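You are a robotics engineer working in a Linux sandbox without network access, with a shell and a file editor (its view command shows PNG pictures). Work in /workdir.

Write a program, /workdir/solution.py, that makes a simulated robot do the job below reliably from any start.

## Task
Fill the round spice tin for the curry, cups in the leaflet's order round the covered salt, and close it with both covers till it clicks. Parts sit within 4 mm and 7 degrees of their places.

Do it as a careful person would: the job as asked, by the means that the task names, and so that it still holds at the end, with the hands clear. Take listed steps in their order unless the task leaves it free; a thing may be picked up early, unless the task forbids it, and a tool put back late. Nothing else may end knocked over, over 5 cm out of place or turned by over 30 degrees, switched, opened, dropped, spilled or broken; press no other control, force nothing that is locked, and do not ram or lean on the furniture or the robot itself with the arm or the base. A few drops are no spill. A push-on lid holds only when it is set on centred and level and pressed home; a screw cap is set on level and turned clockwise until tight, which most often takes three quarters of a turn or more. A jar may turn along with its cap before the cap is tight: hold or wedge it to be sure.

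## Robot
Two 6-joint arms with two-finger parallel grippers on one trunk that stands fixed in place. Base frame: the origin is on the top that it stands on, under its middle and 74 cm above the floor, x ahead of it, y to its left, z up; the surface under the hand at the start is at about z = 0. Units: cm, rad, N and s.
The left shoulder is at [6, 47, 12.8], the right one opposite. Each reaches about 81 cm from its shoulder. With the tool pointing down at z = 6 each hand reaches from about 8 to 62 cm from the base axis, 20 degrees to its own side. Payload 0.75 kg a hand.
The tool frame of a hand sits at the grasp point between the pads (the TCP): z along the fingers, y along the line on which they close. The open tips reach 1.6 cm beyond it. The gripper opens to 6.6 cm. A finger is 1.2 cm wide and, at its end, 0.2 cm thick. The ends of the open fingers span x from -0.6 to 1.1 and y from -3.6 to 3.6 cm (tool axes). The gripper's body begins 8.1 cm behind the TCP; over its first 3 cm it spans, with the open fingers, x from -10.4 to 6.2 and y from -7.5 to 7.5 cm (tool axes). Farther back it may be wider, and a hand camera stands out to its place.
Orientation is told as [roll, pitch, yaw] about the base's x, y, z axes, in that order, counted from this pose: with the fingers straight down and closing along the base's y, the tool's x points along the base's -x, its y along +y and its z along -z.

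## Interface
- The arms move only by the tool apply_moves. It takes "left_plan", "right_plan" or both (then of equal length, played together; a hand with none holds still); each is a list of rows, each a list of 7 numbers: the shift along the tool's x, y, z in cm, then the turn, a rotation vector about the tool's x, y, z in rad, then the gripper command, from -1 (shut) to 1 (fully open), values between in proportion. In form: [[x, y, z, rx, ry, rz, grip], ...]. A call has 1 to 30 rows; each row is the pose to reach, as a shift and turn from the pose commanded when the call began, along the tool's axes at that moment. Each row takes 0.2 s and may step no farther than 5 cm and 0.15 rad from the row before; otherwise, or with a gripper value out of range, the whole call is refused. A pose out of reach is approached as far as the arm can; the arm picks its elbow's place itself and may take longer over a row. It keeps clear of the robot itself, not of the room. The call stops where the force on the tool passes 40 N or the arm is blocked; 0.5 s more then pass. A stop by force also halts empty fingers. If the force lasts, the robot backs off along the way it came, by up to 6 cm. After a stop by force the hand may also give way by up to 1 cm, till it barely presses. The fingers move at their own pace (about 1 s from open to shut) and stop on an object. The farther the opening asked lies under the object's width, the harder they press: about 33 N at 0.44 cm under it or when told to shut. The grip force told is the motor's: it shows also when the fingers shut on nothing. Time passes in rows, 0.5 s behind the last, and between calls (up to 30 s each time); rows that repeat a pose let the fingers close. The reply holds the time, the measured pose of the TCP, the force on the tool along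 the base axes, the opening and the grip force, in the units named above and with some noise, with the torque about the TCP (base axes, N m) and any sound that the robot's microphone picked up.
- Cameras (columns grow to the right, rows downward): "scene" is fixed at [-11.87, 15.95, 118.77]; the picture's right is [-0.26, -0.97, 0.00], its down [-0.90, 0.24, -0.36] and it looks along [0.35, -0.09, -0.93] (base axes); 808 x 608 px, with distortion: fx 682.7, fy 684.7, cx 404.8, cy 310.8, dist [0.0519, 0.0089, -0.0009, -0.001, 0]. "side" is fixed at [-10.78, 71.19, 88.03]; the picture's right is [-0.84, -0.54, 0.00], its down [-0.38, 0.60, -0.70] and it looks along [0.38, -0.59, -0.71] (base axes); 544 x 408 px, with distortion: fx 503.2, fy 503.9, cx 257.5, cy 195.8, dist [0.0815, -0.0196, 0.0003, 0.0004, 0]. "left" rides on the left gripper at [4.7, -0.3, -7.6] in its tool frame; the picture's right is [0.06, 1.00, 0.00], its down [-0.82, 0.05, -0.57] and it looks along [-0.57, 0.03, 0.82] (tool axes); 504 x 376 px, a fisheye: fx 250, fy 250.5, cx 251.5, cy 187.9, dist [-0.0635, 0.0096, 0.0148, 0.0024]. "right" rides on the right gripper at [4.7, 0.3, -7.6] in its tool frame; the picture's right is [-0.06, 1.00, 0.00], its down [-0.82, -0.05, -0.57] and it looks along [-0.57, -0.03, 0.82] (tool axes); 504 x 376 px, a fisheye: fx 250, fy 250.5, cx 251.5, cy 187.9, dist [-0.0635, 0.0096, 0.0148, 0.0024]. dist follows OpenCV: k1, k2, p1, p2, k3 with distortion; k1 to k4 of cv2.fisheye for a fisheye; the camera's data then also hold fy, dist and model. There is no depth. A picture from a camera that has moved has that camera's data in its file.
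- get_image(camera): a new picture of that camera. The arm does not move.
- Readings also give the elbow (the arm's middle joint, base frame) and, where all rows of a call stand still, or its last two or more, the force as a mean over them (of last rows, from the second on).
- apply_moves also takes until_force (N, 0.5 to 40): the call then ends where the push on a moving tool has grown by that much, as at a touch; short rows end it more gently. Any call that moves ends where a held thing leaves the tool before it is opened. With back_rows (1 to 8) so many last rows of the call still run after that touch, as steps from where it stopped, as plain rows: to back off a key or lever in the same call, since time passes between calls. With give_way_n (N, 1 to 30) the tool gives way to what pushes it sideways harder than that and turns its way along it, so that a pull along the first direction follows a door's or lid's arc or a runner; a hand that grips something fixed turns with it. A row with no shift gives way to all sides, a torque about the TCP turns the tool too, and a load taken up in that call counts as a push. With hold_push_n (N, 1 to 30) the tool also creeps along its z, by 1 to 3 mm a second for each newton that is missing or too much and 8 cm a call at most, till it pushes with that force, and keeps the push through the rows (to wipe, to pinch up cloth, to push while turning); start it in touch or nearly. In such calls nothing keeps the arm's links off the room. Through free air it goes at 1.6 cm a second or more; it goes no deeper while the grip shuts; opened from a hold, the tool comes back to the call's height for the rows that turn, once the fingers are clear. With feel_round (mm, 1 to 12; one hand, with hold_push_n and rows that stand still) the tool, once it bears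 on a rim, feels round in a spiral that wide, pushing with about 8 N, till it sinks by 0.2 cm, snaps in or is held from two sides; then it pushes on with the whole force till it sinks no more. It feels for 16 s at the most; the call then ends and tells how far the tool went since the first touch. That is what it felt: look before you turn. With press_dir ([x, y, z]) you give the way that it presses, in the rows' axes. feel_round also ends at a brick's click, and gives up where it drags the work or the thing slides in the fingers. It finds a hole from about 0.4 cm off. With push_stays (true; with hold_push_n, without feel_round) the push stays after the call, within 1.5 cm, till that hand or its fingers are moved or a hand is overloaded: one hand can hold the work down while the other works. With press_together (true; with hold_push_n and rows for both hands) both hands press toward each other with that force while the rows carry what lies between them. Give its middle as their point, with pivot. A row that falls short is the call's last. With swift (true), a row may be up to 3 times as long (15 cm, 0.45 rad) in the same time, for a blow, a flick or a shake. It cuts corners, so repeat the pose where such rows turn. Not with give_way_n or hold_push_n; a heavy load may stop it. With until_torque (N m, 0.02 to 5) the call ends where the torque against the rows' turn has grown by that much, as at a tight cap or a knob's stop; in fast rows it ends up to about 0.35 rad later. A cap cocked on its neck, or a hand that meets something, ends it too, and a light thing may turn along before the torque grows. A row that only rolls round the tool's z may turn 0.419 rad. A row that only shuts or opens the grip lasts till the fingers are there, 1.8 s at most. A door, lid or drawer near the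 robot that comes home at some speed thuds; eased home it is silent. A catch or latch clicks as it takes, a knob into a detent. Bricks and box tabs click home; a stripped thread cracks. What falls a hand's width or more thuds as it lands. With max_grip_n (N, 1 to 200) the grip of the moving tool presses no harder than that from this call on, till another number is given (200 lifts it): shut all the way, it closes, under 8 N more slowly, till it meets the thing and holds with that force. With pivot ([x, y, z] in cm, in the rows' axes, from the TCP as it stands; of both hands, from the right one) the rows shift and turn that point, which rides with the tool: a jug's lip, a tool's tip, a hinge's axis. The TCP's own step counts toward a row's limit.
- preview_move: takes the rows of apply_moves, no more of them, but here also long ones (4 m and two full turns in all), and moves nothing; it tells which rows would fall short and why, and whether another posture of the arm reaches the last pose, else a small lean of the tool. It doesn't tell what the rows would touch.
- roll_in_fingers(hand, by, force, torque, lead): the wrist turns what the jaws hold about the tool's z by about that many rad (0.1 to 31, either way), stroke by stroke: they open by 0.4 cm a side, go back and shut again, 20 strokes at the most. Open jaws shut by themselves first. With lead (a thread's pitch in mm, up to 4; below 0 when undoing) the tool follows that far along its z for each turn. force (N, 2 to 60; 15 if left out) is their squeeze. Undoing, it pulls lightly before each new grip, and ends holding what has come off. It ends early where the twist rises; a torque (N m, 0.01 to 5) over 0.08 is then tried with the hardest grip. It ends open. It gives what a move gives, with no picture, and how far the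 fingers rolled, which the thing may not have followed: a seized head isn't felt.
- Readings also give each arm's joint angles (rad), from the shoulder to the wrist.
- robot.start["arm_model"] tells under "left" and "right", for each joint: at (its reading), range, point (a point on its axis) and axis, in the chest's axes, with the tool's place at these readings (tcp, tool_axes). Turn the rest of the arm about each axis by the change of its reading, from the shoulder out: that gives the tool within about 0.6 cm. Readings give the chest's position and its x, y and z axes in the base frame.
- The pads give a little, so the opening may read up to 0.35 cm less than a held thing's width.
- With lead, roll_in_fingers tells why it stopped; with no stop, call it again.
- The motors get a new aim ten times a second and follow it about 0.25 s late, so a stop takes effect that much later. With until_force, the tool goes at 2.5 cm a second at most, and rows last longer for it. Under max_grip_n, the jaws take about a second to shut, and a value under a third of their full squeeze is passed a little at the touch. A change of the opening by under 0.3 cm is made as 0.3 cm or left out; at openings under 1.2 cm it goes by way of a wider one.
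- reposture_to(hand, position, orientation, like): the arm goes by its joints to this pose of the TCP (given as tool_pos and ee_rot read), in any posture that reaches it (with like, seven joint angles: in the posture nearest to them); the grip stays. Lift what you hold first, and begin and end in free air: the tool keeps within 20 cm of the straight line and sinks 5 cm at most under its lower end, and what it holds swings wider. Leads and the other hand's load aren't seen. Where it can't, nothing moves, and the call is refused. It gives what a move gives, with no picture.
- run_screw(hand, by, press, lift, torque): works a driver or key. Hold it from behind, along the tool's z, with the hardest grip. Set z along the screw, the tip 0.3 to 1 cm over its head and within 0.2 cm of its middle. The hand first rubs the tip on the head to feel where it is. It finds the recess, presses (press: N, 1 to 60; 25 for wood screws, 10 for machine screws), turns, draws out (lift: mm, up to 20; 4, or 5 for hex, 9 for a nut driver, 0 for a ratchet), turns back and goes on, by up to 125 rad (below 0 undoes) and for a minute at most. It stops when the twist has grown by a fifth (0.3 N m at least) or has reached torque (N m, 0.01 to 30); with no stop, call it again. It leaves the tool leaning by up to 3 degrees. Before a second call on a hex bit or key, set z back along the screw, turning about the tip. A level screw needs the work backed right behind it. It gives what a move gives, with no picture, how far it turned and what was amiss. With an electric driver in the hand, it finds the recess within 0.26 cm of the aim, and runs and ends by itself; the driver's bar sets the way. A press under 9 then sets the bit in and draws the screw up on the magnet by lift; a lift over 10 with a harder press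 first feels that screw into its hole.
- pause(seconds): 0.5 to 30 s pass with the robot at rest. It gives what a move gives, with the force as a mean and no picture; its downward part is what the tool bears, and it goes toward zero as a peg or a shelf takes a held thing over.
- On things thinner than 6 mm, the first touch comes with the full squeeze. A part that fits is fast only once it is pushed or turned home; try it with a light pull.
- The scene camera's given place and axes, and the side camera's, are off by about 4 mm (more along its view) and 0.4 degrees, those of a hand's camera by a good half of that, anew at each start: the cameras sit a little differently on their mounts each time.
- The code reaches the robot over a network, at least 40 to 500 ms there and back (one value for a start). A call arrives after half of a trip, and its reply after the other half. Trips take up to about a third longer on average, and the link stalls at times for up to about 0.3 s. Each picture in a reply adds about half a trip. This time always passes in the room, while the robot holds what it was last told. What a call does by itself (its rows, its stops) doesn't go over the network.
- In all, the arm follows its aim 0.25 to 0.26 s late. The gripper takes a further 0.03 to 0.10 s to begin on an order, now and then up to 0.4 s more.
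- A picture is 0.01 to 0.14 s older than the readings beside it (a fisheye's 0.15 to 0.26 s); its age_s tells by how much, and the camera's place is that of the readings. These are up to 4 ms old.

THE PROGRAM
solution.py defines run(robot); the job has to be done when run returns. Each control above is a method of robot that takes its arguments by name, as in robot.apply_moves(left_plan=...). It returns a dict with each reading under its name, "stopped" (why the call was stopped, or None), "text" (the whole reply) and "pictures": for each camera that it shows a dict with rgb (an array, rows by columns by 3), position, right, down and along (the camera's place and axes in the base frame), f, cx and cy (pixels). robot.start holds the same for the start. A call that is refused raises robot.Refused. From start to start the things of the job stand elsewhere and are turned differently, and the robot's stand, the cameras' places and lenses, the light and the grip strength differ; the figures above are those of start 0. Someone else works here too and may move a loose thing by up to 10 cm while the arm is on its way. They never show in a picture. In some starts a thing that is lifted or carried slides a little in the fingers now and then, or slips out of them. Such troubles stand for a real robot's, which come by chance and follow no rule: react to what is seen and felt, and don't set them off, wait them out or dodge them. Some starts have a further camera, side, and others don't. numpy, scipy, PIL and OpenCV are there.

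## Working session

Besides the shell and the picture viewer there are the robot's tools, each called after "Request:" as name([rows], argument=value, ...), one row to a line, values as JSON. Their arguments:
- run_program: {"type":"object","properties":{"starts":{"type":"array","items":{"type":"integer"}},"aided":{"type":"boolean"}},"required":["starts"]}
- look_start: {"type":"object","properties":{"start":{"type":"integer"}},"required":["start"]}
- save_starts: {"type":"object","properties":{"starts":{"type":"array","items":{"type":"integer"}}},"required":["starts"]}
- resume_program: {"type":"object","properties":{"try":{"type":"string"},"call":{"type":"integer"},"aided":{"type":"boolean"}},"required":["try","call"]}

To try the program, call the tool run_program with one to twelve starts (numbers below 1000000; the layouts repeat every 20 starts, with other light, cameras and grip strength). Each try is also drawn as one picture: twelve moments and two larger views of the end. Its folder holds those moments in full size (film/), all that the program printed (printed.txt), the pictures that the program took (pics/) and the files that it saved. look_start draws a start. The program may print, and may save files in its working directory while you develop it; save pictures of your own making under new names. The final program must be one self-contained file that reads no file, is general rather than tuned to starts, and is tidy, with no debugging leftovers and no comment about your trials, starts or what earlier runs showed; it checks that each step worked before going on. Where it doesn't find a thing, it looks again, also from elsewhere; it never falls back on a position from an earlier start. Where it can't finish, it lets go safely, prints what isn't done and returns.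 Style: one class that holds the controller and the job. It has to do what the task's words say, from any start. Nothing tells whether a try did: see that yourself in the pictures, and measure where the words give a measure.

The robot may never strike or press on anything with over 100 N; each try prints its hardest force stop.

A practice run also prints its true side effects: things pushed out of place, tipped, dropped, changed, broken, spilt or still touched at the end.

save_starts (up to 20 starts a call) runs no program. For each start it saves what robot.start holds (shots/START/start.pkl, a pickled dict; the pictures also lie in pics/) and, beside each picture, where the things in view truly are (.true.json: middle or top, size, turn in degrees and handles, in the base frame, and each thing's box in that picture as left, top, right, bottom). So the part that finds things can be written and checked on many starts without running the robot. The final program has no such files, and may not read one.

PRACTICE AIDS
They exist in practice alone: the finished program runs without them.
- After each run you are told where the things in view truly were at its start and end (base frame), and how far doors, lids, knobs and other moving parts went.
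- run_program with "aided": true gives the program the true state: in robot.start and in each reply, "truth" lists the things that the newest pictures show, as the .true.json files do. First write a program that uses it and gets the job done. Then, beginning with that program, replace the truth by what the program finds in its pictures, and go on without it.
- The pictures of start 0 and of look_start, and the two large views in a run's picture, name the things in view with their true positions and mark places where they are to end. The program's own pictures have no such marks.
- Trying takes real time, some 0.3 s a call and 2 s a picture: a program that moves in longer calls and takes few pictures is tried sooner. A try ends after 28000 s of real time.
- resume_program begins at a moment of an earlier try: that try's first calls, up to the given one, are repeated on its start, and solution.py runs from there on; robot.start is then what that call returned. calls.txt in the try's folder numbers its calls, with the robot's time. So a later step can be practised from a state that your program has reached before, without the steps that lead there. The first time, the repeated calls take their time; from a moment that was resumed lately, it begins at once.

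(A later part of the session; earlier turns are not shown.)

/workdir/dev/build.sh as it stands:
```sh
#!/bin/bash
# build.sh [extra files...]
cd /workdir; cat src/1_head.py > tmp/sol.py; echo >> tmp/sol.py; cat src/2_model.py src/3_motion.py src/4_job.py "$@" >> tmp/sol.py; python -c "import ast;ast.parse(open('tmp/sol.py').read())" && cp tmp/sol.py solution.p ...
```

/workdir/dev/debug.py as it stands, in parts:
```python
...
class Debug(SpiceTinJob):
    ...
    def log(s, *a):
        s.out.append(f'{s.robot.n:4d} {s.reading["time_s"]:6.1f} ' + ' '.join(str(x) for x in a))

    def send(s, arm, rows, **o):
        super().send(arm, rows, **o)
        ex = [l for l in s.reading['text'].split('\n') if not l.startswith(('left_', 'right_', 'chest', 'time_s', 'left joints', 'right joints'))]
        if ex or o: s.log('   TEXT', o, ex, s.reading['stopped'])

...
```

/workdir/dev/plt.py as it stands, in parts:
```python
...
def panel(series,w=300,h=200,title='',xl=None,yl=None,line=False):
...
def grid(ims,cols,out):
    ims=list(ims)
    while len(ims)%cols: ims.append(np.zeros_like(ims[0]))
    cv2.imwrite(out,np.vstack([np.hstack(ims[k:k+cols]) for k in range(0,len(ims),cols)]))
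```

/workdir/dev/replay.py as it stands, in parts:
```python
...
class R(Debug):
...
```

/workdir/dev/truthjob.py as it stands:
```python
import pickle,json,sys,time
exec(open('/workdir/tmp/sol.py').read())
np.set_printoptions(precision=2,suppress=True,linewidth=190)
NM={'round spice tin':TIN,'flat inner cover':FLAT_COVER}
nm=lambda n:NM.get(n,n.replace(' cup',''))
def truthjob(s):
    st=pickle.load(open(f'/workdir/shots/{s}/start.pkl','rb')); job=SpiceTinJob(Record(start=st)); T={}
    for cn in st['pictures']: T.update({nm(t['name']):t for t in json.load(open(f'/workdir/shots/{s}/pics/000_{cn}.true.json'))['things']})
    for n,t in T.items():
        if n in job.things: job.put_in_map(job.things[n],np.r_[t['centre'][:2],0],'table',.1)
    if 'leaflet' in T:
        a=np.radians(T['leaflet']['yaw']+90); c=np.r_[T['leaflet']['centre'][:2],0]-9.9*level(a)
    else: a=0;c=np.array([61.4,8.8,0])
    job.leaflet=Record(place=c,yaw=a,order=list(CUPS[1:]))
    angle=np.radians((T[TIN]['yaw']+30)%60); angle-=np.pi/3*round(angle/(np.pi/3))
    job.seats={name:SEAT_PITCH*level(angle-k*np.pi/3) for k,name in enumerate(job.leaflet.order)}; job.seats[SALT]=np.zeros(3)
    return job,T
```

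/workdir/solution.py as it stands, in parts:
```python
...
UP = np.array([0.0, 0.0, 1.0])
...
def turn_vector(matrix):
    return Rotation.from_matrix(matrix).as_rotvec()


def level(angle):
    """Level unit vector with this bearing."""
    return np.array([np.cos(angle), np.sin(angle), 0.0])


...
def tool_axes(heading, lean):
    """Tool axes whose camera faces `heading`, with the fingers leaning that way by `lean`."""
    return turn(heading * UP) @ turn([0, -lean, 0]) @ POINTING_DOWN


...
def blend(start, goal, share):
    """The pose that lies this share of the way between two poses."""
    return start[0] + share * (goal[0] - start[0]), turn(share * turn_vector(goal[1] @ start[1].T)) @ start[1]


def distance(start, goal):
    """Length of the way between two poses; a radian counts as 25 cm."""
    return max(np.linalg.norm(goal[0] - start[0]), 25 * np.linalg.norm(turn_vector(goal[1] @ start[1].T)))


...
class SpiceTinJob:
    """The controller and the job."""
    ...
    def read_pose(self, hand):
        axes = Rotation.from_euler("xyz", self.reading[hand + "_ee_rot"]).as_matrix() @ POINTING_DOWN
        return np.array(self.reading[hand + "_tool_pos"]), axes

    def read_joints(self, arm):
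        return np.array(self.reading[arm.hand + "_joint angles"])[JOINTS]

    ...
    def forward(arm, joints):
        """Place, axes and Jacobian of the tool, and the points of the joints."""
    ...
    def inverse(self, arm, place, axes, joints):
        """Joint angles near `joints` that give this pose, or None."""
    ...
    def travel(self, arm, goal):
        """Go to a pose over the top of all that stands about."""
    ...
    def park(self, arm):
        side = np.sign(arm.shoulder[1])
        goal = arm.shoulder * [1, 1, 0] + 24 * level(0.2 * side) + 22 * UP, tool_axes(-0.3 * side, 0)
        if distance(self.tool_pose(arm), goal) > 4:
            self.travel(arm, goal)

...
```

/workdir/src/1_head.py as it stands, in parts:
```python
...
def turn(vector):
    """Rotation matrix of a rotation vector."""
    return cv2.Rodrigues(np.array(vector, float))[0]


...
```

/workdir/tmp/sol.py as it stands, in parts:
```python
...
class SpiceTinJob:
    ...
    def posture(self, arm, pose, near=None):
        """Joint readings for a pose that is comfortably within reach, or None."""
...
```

View /workdir/tmp/a.png

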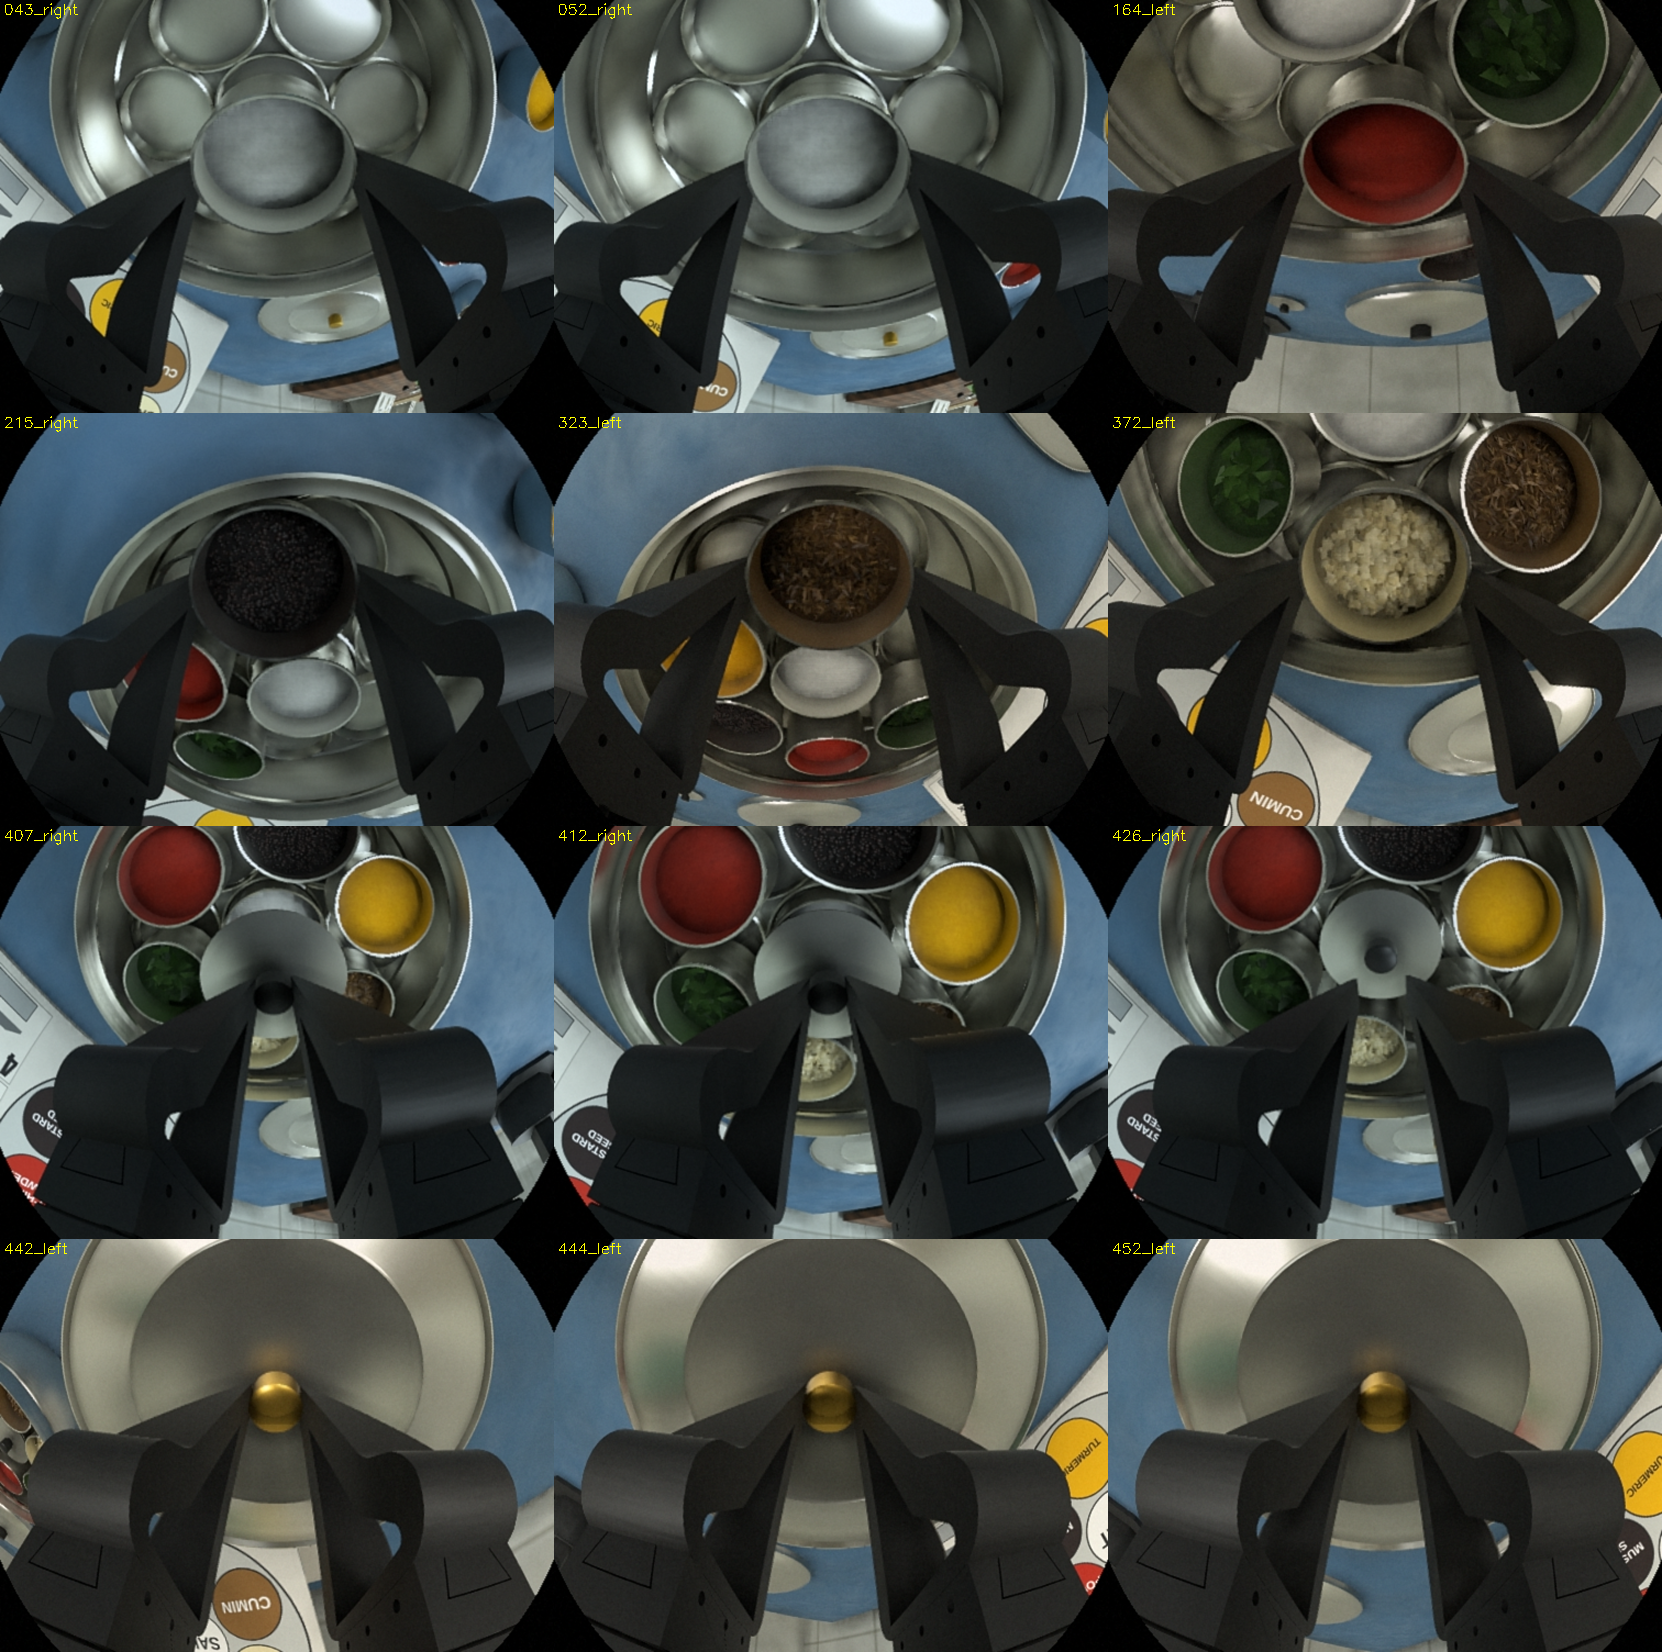

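```bash
cd /workdir
cat > dev/exp_fric.py <<'E'

import pickle
def run(robot):
    job = SpiceTinJob(robot); rng = np.random.default_rng(1); out = []
    for arm in job.arms.values(): job.park(arm)
    for hand, r, h, l in (('right', 52, .3, .1), ('left', 32, -.8, 0)):
        arm = job.arms[hand]; az = -np.sign(arm.shoulder[1]) * .9
        job.travel(arm, (arm.shoulder * [1, 1, 0] + r * level(az) + 13 * UP, tool_axes(az + h, l)))
        q0 = job.inverse(arm, *arm.command, job.read_joints(arm)); amp = np.array([.012, .03, .02, .015, .015, .015])
        tri = np.r_[np.arange(0, 1, .1), np.arange(1, -1, -.1), np.arange(-1, 1, .1), np.arange(1, 0, -.1)]
        seq = [(t * amp, 1) for t in tri] + [(rng.uniform(-1, 1, 6) * amp, 1) for _ in range(25)] + [(rng.uniform(-1, 1, 6) * amp, 6) for _ in range(25)] + [None] * 3
        for e in seq:
            d, n = e or (d, 1)
            aim = job.forward(arm, q0 + d)[:2]; p, R = arm.command
            rows = [blend(arm.command, aim, (k + 1) / n) for k in range(n)] + [aim] * 2
            rows = [blend(arm.command, aim, .5)] * int(distance(arm.command, aim) / n > 3.5) + rows
            job.send(arm, [np.r_[(a - p) @ R, turn_vector(R.T @ b), 1] for a, b in rows]); arm.command = aim
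            q = job.inverse(arm, *job.read_pose(hand), job.read_joints(arm)); J = job.forward(arm, q)[2].copy(); J[:3] /= 100
            out.append((hand, d, q - q0, job.read_joints(arm) - q0, J.T @ np.r_[job.reading[hand + '_mean force'], job.reading[hand + '_ft_torque']]))
        job.park(arm)
    pickle.dump(out, open('fr.pkl', 'wb'))
E
dev/build.sh dev/exp_fric.py
```

```text
(no output)
```

Request:
run_program(starts=[4,7])

```text
start 4: the program ran to its end; ended at 348 s after 232 calls; force stops 0; side effects: none; picture: runs/007_start4/film.png
truly, at the start (base frame, cm): round spice tin middle [40.0, 0.0, 3.3], turned -90.0 degrees; salt cup middle [44.9, -17.2, 1.7], turned 98.0 degrees; turmeric cup middle [52.0, 16.2, 1.7], turned -92.0 degrees; mustard seed cup middle [56.2, 4.8, 1.7], turned -96.0 degrees; chilli powder cup middle [16.8, 2.4, 1.7], turned -171.0 degrees; curry leaf cup middle [28.1, 18.7, 1.7], turned 104.0 degrees; split gram cup middle [17.0, -7.3, 1.7], turned -36.0 degrees; cumin cup middle [24.7, 39.6, 1.7], turned 145.0 degrees; flat inner cover middle [60.2, 36.2, 0.9], turned 122.0 degrees; salt cover middle [32.3, -27.7, 1.0], turned 72.0 degrees; domed cover middle [55.0, -38.4, 2.1], turned -26.0 degrees; leaflet middle [72.4, 0.0, 13.3], turned -90.0 degrees
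truly, at the end (base frame, cm): round spice tin middle [40.0, 0.0, 3.3], turned -90.0 degrees; salt cup middle [44.9, -17.2, 1.7], turned 98.0 degrees; turmeric cup middle [52.0, 16.2, 1.7], turned -92.0 degrees; mustard seed cup middle [56.2, 4.8, 1.7], turned -96.0 degrees; chilli powder cup middle [16.8, 2.4, 1.7], turned -171.0 degrees; curry leaf cup middle [28.1, 18.7, 1.7], turned 104.0 degrees; split gram cup middle [17.0, -7.3, 1.7], turned -36.0 degrees; cumin cup middle [24.7, 39.6, 1.7], turned 145.0 degrees; flat inner cover middle [60.2, 36.2, 0.9], turned 122.0 degrees; salt cover middle [32.3, -27.7, 1.0], turned 72.0 degrees; domed cover middle [55.0, -38.4, 2.1], turned -26.0 degrees

start 7: the program ran to its end; ended at 388 s after 232 calls; force stops 0; side effects: none; picture: runs/007_start7/film.png
truly, at the start (base frame, cm): round spice tin middle [38.6, -0.9, 3.3], turned -82.0 degrees; salt cup middle [19.8, -21.0, 1.7], turned 45.0 degrees; turmeric cup middle [21.6, 8.2, 1.7], turned 153.0 degrees; mustard seed cup middle [16.4, -33.6, 1.7], turned 79.0 degrees; chilli powder cup middle [56.7, 3.3, 1.7], turned 72.0 degrees; curry leaf cup middle [19.3, 26.3, 1.7], turned -168.0 degrees; split gram cup middle [35.2, -19.6, 1.7], turned -78.0 degrees; cumin cup middle [25.2, 17.6, 1.7], turned 22.0 degrees; flat inner cover middle [40.0, 41.6, 0.9], turned 31.0 degrees; salt cover middle [18.1, -9.6, 1.0], turned -141.0 degrees; domed cover middle [52.0, -37.5, 2.1], turned 104.0 degrees; leaflet middle [72.9, 1.2, 13.3], turned -88.0 degrees
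truly, at the end (base frame, cm): round spice tin middle [38.6, -0.9, 3.3], turned -82.0 degrees; salt cup middle [19.8, -21.0, 1.7], turned 45.0 degrees; turmeric cup middle [21.6, 8.2, 1.7], turned 153.0 degrees; mustard seed cup middle [16.4, -33.6, 1.7], turned 79.0 degrees; chilli powder cup middle [56.7, 3.3, 1.7], turned 72.0 degrees; curry leaf cup middle [19.3, 26.3, 1.7], turned -168.0 degrees; split gram cup middle [35.2, -19.6, 1.7], turned -78.0 degrees; cumin cup middle [25.2, 17.6, 1.7], turned 22.0 degrees; flat inner cover middle [40.0, 41.6, 0.9], turned 31.0 degrees; salt cover middle [18.1, -9.6, 1.0], turned -141.0 degrees; domed cover middle [52.0, -37.5, 2.1], turned 104.0 degrees
```

```bash
cd /workdir; cat > tmp/q.py <<'E'
import pickle,sys,numpy as np
sys.path.insert(0,'dev'); import plt
ims=[]
for s in(4,7):
    D=pickle.load(open(f'runs/007_start{s}/fr.pkl','rb'))
    for h in('right','left'):
        d=[x for x in D if x[0]==h]; c=np.array([x[1] for x in d]); q=np.array([x[2] for x in d]); qr=np.array([x[3] for x in d]); tau=np.array([x[4] for x in d])
        ims+=[plt.panel([(c[:60,j],q[:60,j]),(c[:60,j],qr[:60,j])],w=260,h=230,title=f'{h[0]}{j}',line=True) for j in range(6)]
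        print(s,h,[round(float(np.polyfit((c-q)[:,j],tau[:,j],1)[0]),1) for j in range(6)],[round(float(np.corrcoef((c-q)[:,j],tau[:,j])[0,1]),2) for j in range(6)])
plt.grid(ims,6,'tmp/a.png')
E
python tmp/q.py
```

```text
4 right [-33.3, -27.4, -50.6, -5.6, -94.8, -2.1] [-0.59, -0.51, -0.2, -0.22, -0.43, -0.35]
4 left [-19.8, -35.9, -152.2, -19.3, -17.0, -2.1] [-0.44, -0.68, -0.8, -0.49, -0.12, -0.23]
7 right [-34.6, -31.6, -89.5, -9.1, -60.4, -2.5] [-0.61, -0.55, -0.32, -0.31, -0.3, -0.39]
7 left [-29.1, -38.2, -135.2, -16.0, -17.2, -2.5] [-0.47, -0.72, -0.72, -0.44, -0.11, -0.35]
```

View /workdir/tmp/a.png

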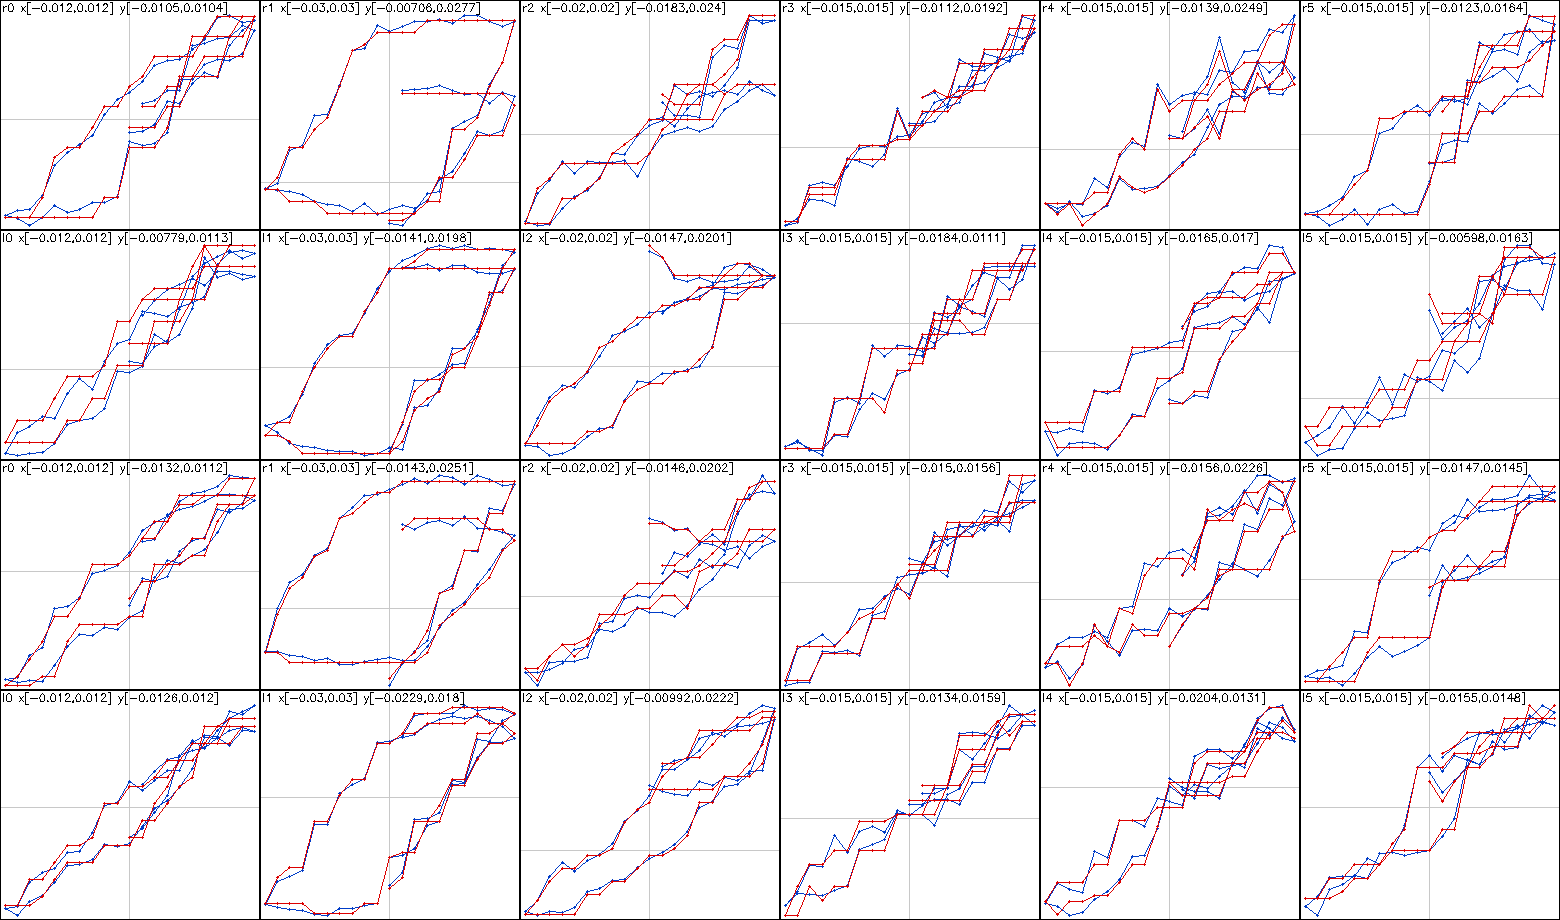

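```bash
cd /workdir; cat > tmp/q.py <<'E'
import pickle,sys,numpy as np
sys.path.insert(0,'dev'); import plt
np.set_printoptions(precision=2,suppress=True,linewidth=170)
ims=[]
D=pickle.load(open(f'runs/007_start7/fr.pkl','rb'))
for j in range(6):
    for h in('right','left'):
        d=[x for x in D if x[0]==h]; c=np.array([x[1] for x in d]); q=np.array([x[3] for x in d]); tau=np.array([x[4] for x in d]); t=np.arange(len(c))
        ims.append(plt.panel([(t,c[:,j]),(t,q[:,j]),(t,-tau[:,j]/np.abs(tau[:,j]).max()*.012)],w=800,h=200,title=f'{h[0]}{j} tau max {np.abs(tau[:,j]).max():.2f}',line=True))
plt.grid(ims,2,'tmp/a.png')
E
python tmp/q.py
```

```text
(no output)
```

View /workdir/tmp/a.png

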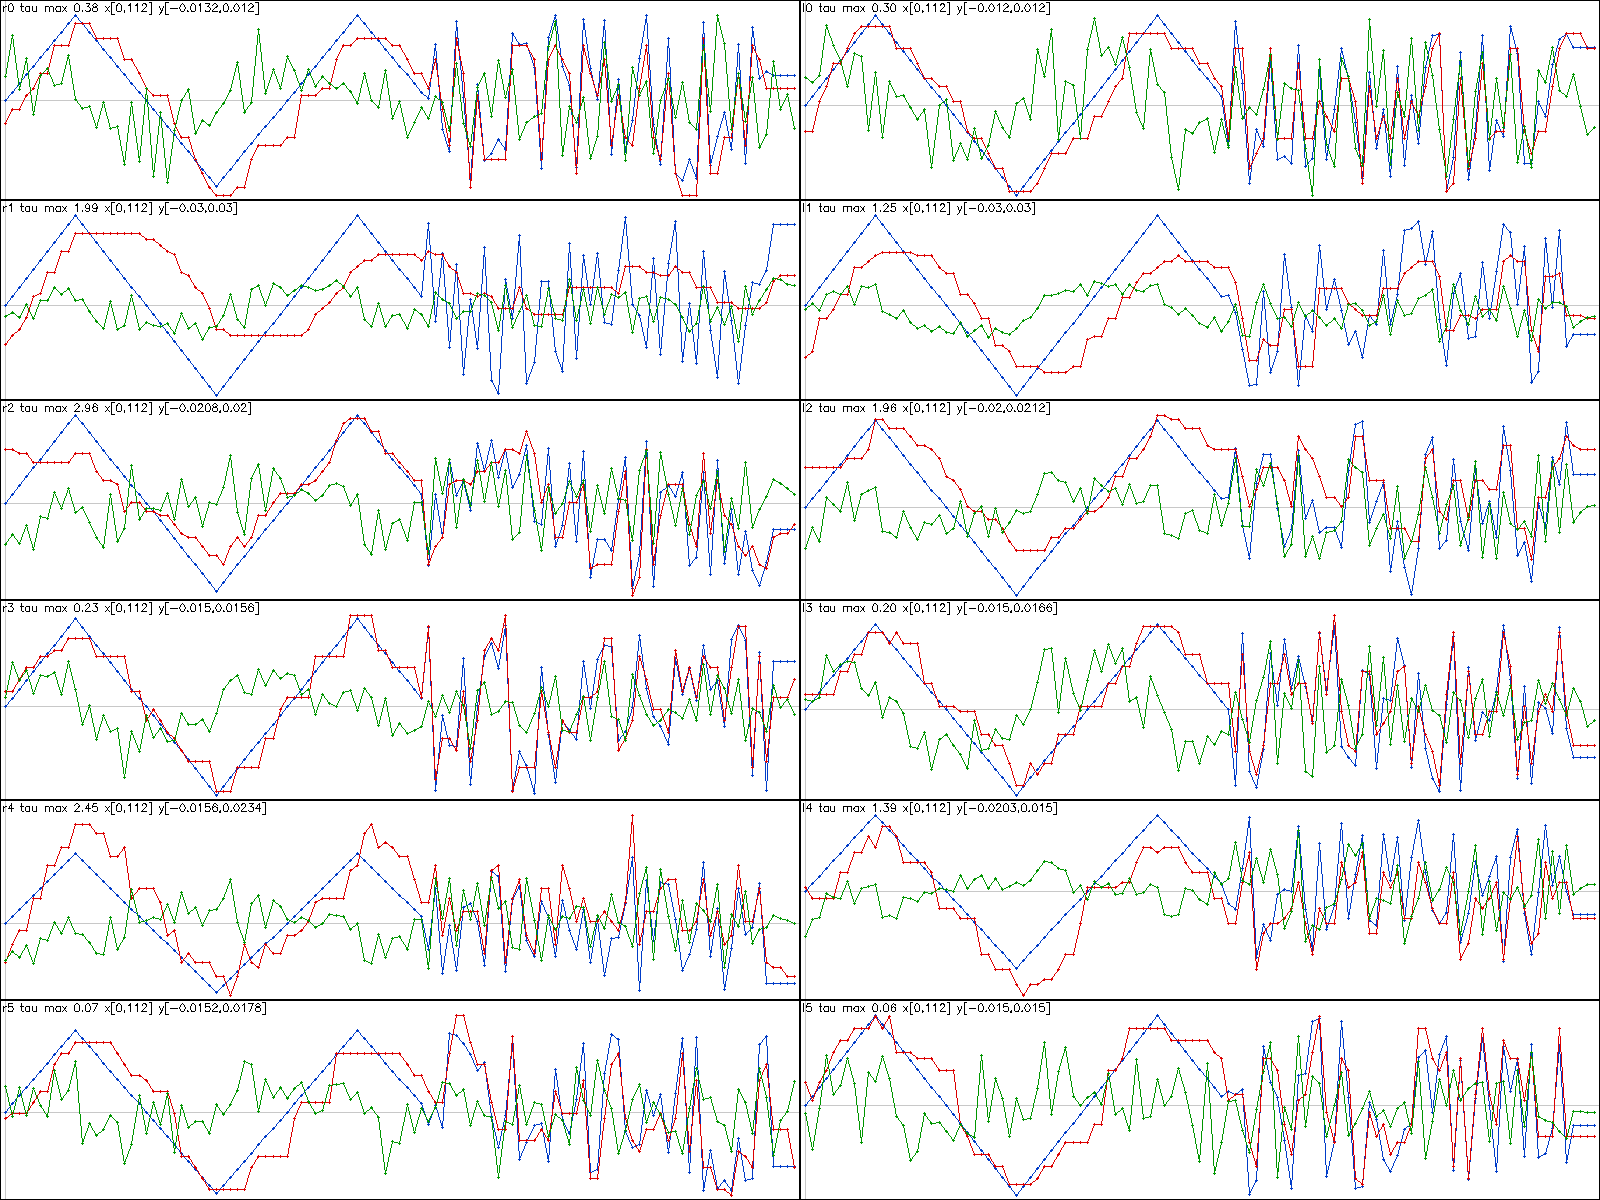

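```bash
cd /workdir; cat > tmp/q.py <<'E'
exec(open('dev/truthjob.py').read())
job=truthjob(7)[0]
for s in(4,7):
  D=pickle.load(open(f'runs/007_start{s}/fr.pkl','rb'))
  for h,r,hh,l in (('right', 52, .3, .1), ('left', 32, -.8, 0)):
    arm=job.arms[h]; az = -np.sign(arm.shoulder[1]) * .9
    q0=job.posture(arm,(arm.shoulder * [1, 1, 0] + r * level(az) + 13 * UP, tool_axes(az + hh, l))); J=job.forward(arm,q0)[2]
    B=turn(az*UP).T; J=np.vstack([B@J[:3],B@J[3:]])
    d=[x for x in D if x[0]==h]; c=np.array([x[1] for x in d]); q=np.array([x[2] for x in d]); tau=np.array([x[4] for x in d])
    A=np.c_[c-q,np.ones(len(c))]; K=np.linalg.lstsq(A,tau,rcond=None)[0]
    if s==7: print(h,'K\n',K[:6].T.round(0),'res',(tau-A@K).std(0),'of',tau.std(0))
    e=(c-q)@J.T; dx=np.diff(c,axis=0)@J.T; dq=np.diff(q,axis=0)@J.T
    sc=np.array([1,1,1,57,57,57])
    print(s,h,'err sd jump',e[60:85].std(0)*sc,'ramp',e[85:110].std(0)*sc,'cmd sd',(c[60:110]@J.T).std(0)*sc,'still',dq[-2:,:3].round(2).tolist())
    A=np.c_[c[60:110]@J.T*sc,np.ones(50)]; M=np.linalg.lstsq(A,(q@J.T*sc)[60:110],rcond=None)[0]
    if s==7: print(M[:6].T,'res',((q@J.T*sc)[60:110]-A@M).std(0))
E
python tmp/q.py
```

```text
4 right err sd jump [0.16 0.13 0.87 0.16 0.97 0.22] ramp [0.14 0.14 0.82 0.18 0.91 0.3 ] cmd sd [0.32 0.39 0.91 0.49 1.17 0.71] still [[0.0, 0.01, -0.03], [-0.01, 0.01, -0.04]]
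4 left err sd jump [0.2  0.1  0.33 0.15 0.68 0.18] ramp [0.18 0.07 0.4  0.16 0.76 0.22] cmd sd [0.34 0.26 0.57 0.48 1.18 0.56] still [[0.02, -0.0, 0.02], [0.04, -0.01, 0.02]]
right K
 [[ -39.   -0.   -0.   -7.   -0.    5.]
 [  13.  -20.  -90.  -51.  -99.  -13.]
 [  12.   43. -142. -109. -195.  -18.]
 [ -16.   -0.    2.  -11.    0.   -2.]
 [  -0.   47.  -83.  -66. -128.   -9.]
 [   0.    0.    1.   -3.   -1.   -3.]] res [0.11 0.5  0.97 0.05 0.57 0.02] of [0.14 0.91 1.46 0.07 1.   0.03]
7 right err sd jump [0.14 0.11 0.87 0.16 0.96 0.19] ramp [0.14 0.12 0.78 0.15 0.91 0.27] cmd sd [0.32 0.39 0.91 0.49 1.17 0.71] still [[-0.02, 0.01, -0.05], [0.01, 0.09, -0.06]]
[[ 0.67  0.05 -0.03  0.04 -0.03 -0.01]
 [ 0.09  0.87  0.03  0.    0.04 -0.03]
 [ 1.24  0.11  0.56  0.06  0.39  0.07]
 [ 0.09 -0.11  0.1   0.9   0.04 -0.  ]
 [-1.03 -0.19  0.36 -0.07  0.47 -0.04]
 [ 0.21  0.15  0.08 -0.01  0.06  0.75]] res [0.11 0.1  0.26 0.13 0.39 0.18]
left K
 [[ -29.   -2.   -2.  -11.   -3.    7.]
 [ -11.  -25.  -70.   -5.  -28.    2.]
 [ -29.   44. -161.  -17. -100.   -4.]
 [ -22.   -0.   -4.  -15.   -3.   -0.]
 [ -12.   42.  -70.   -7.  -66.   -3.]
 [  -1.    0.   -0.   -3.   -0.   -3.]] res [0.11 0.16 0.51 0.06 0.22 0.02] of [0.14 0.57 0.99 0.1  0.52 0.03]
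7 left err sd jump [0.18 0.1  0.31 0.18 0.63 0.21] ramp [0.15 0.07 0.37 0.15 0.75 0.25] cmd sd [0.34 0.26 0.57 0.48 1.18 0.56] still [[0.01, 0.03, 0.04], [0.02, -0.0, 0.02]]
[[ 0.61  0.13 -0.05 -0.02 -0.02 -0.03]
 [-0.02  0.79  0.03  0.    0.02  0.  ]
 [-0.01  0.29  0.41 -0.13 -0.03  0.05]
 [ 0.07 -0.02  0.07  0.75  0.02 -0.05]
 [-0.08 -0.54  0.42  0.26  0.7  -0.1 ]
 [-0.04  0.03 -0.07  0.03  0.03  0.8 ]] res [0.11 0.07 0.19 0.12 0.43 0.18]
```

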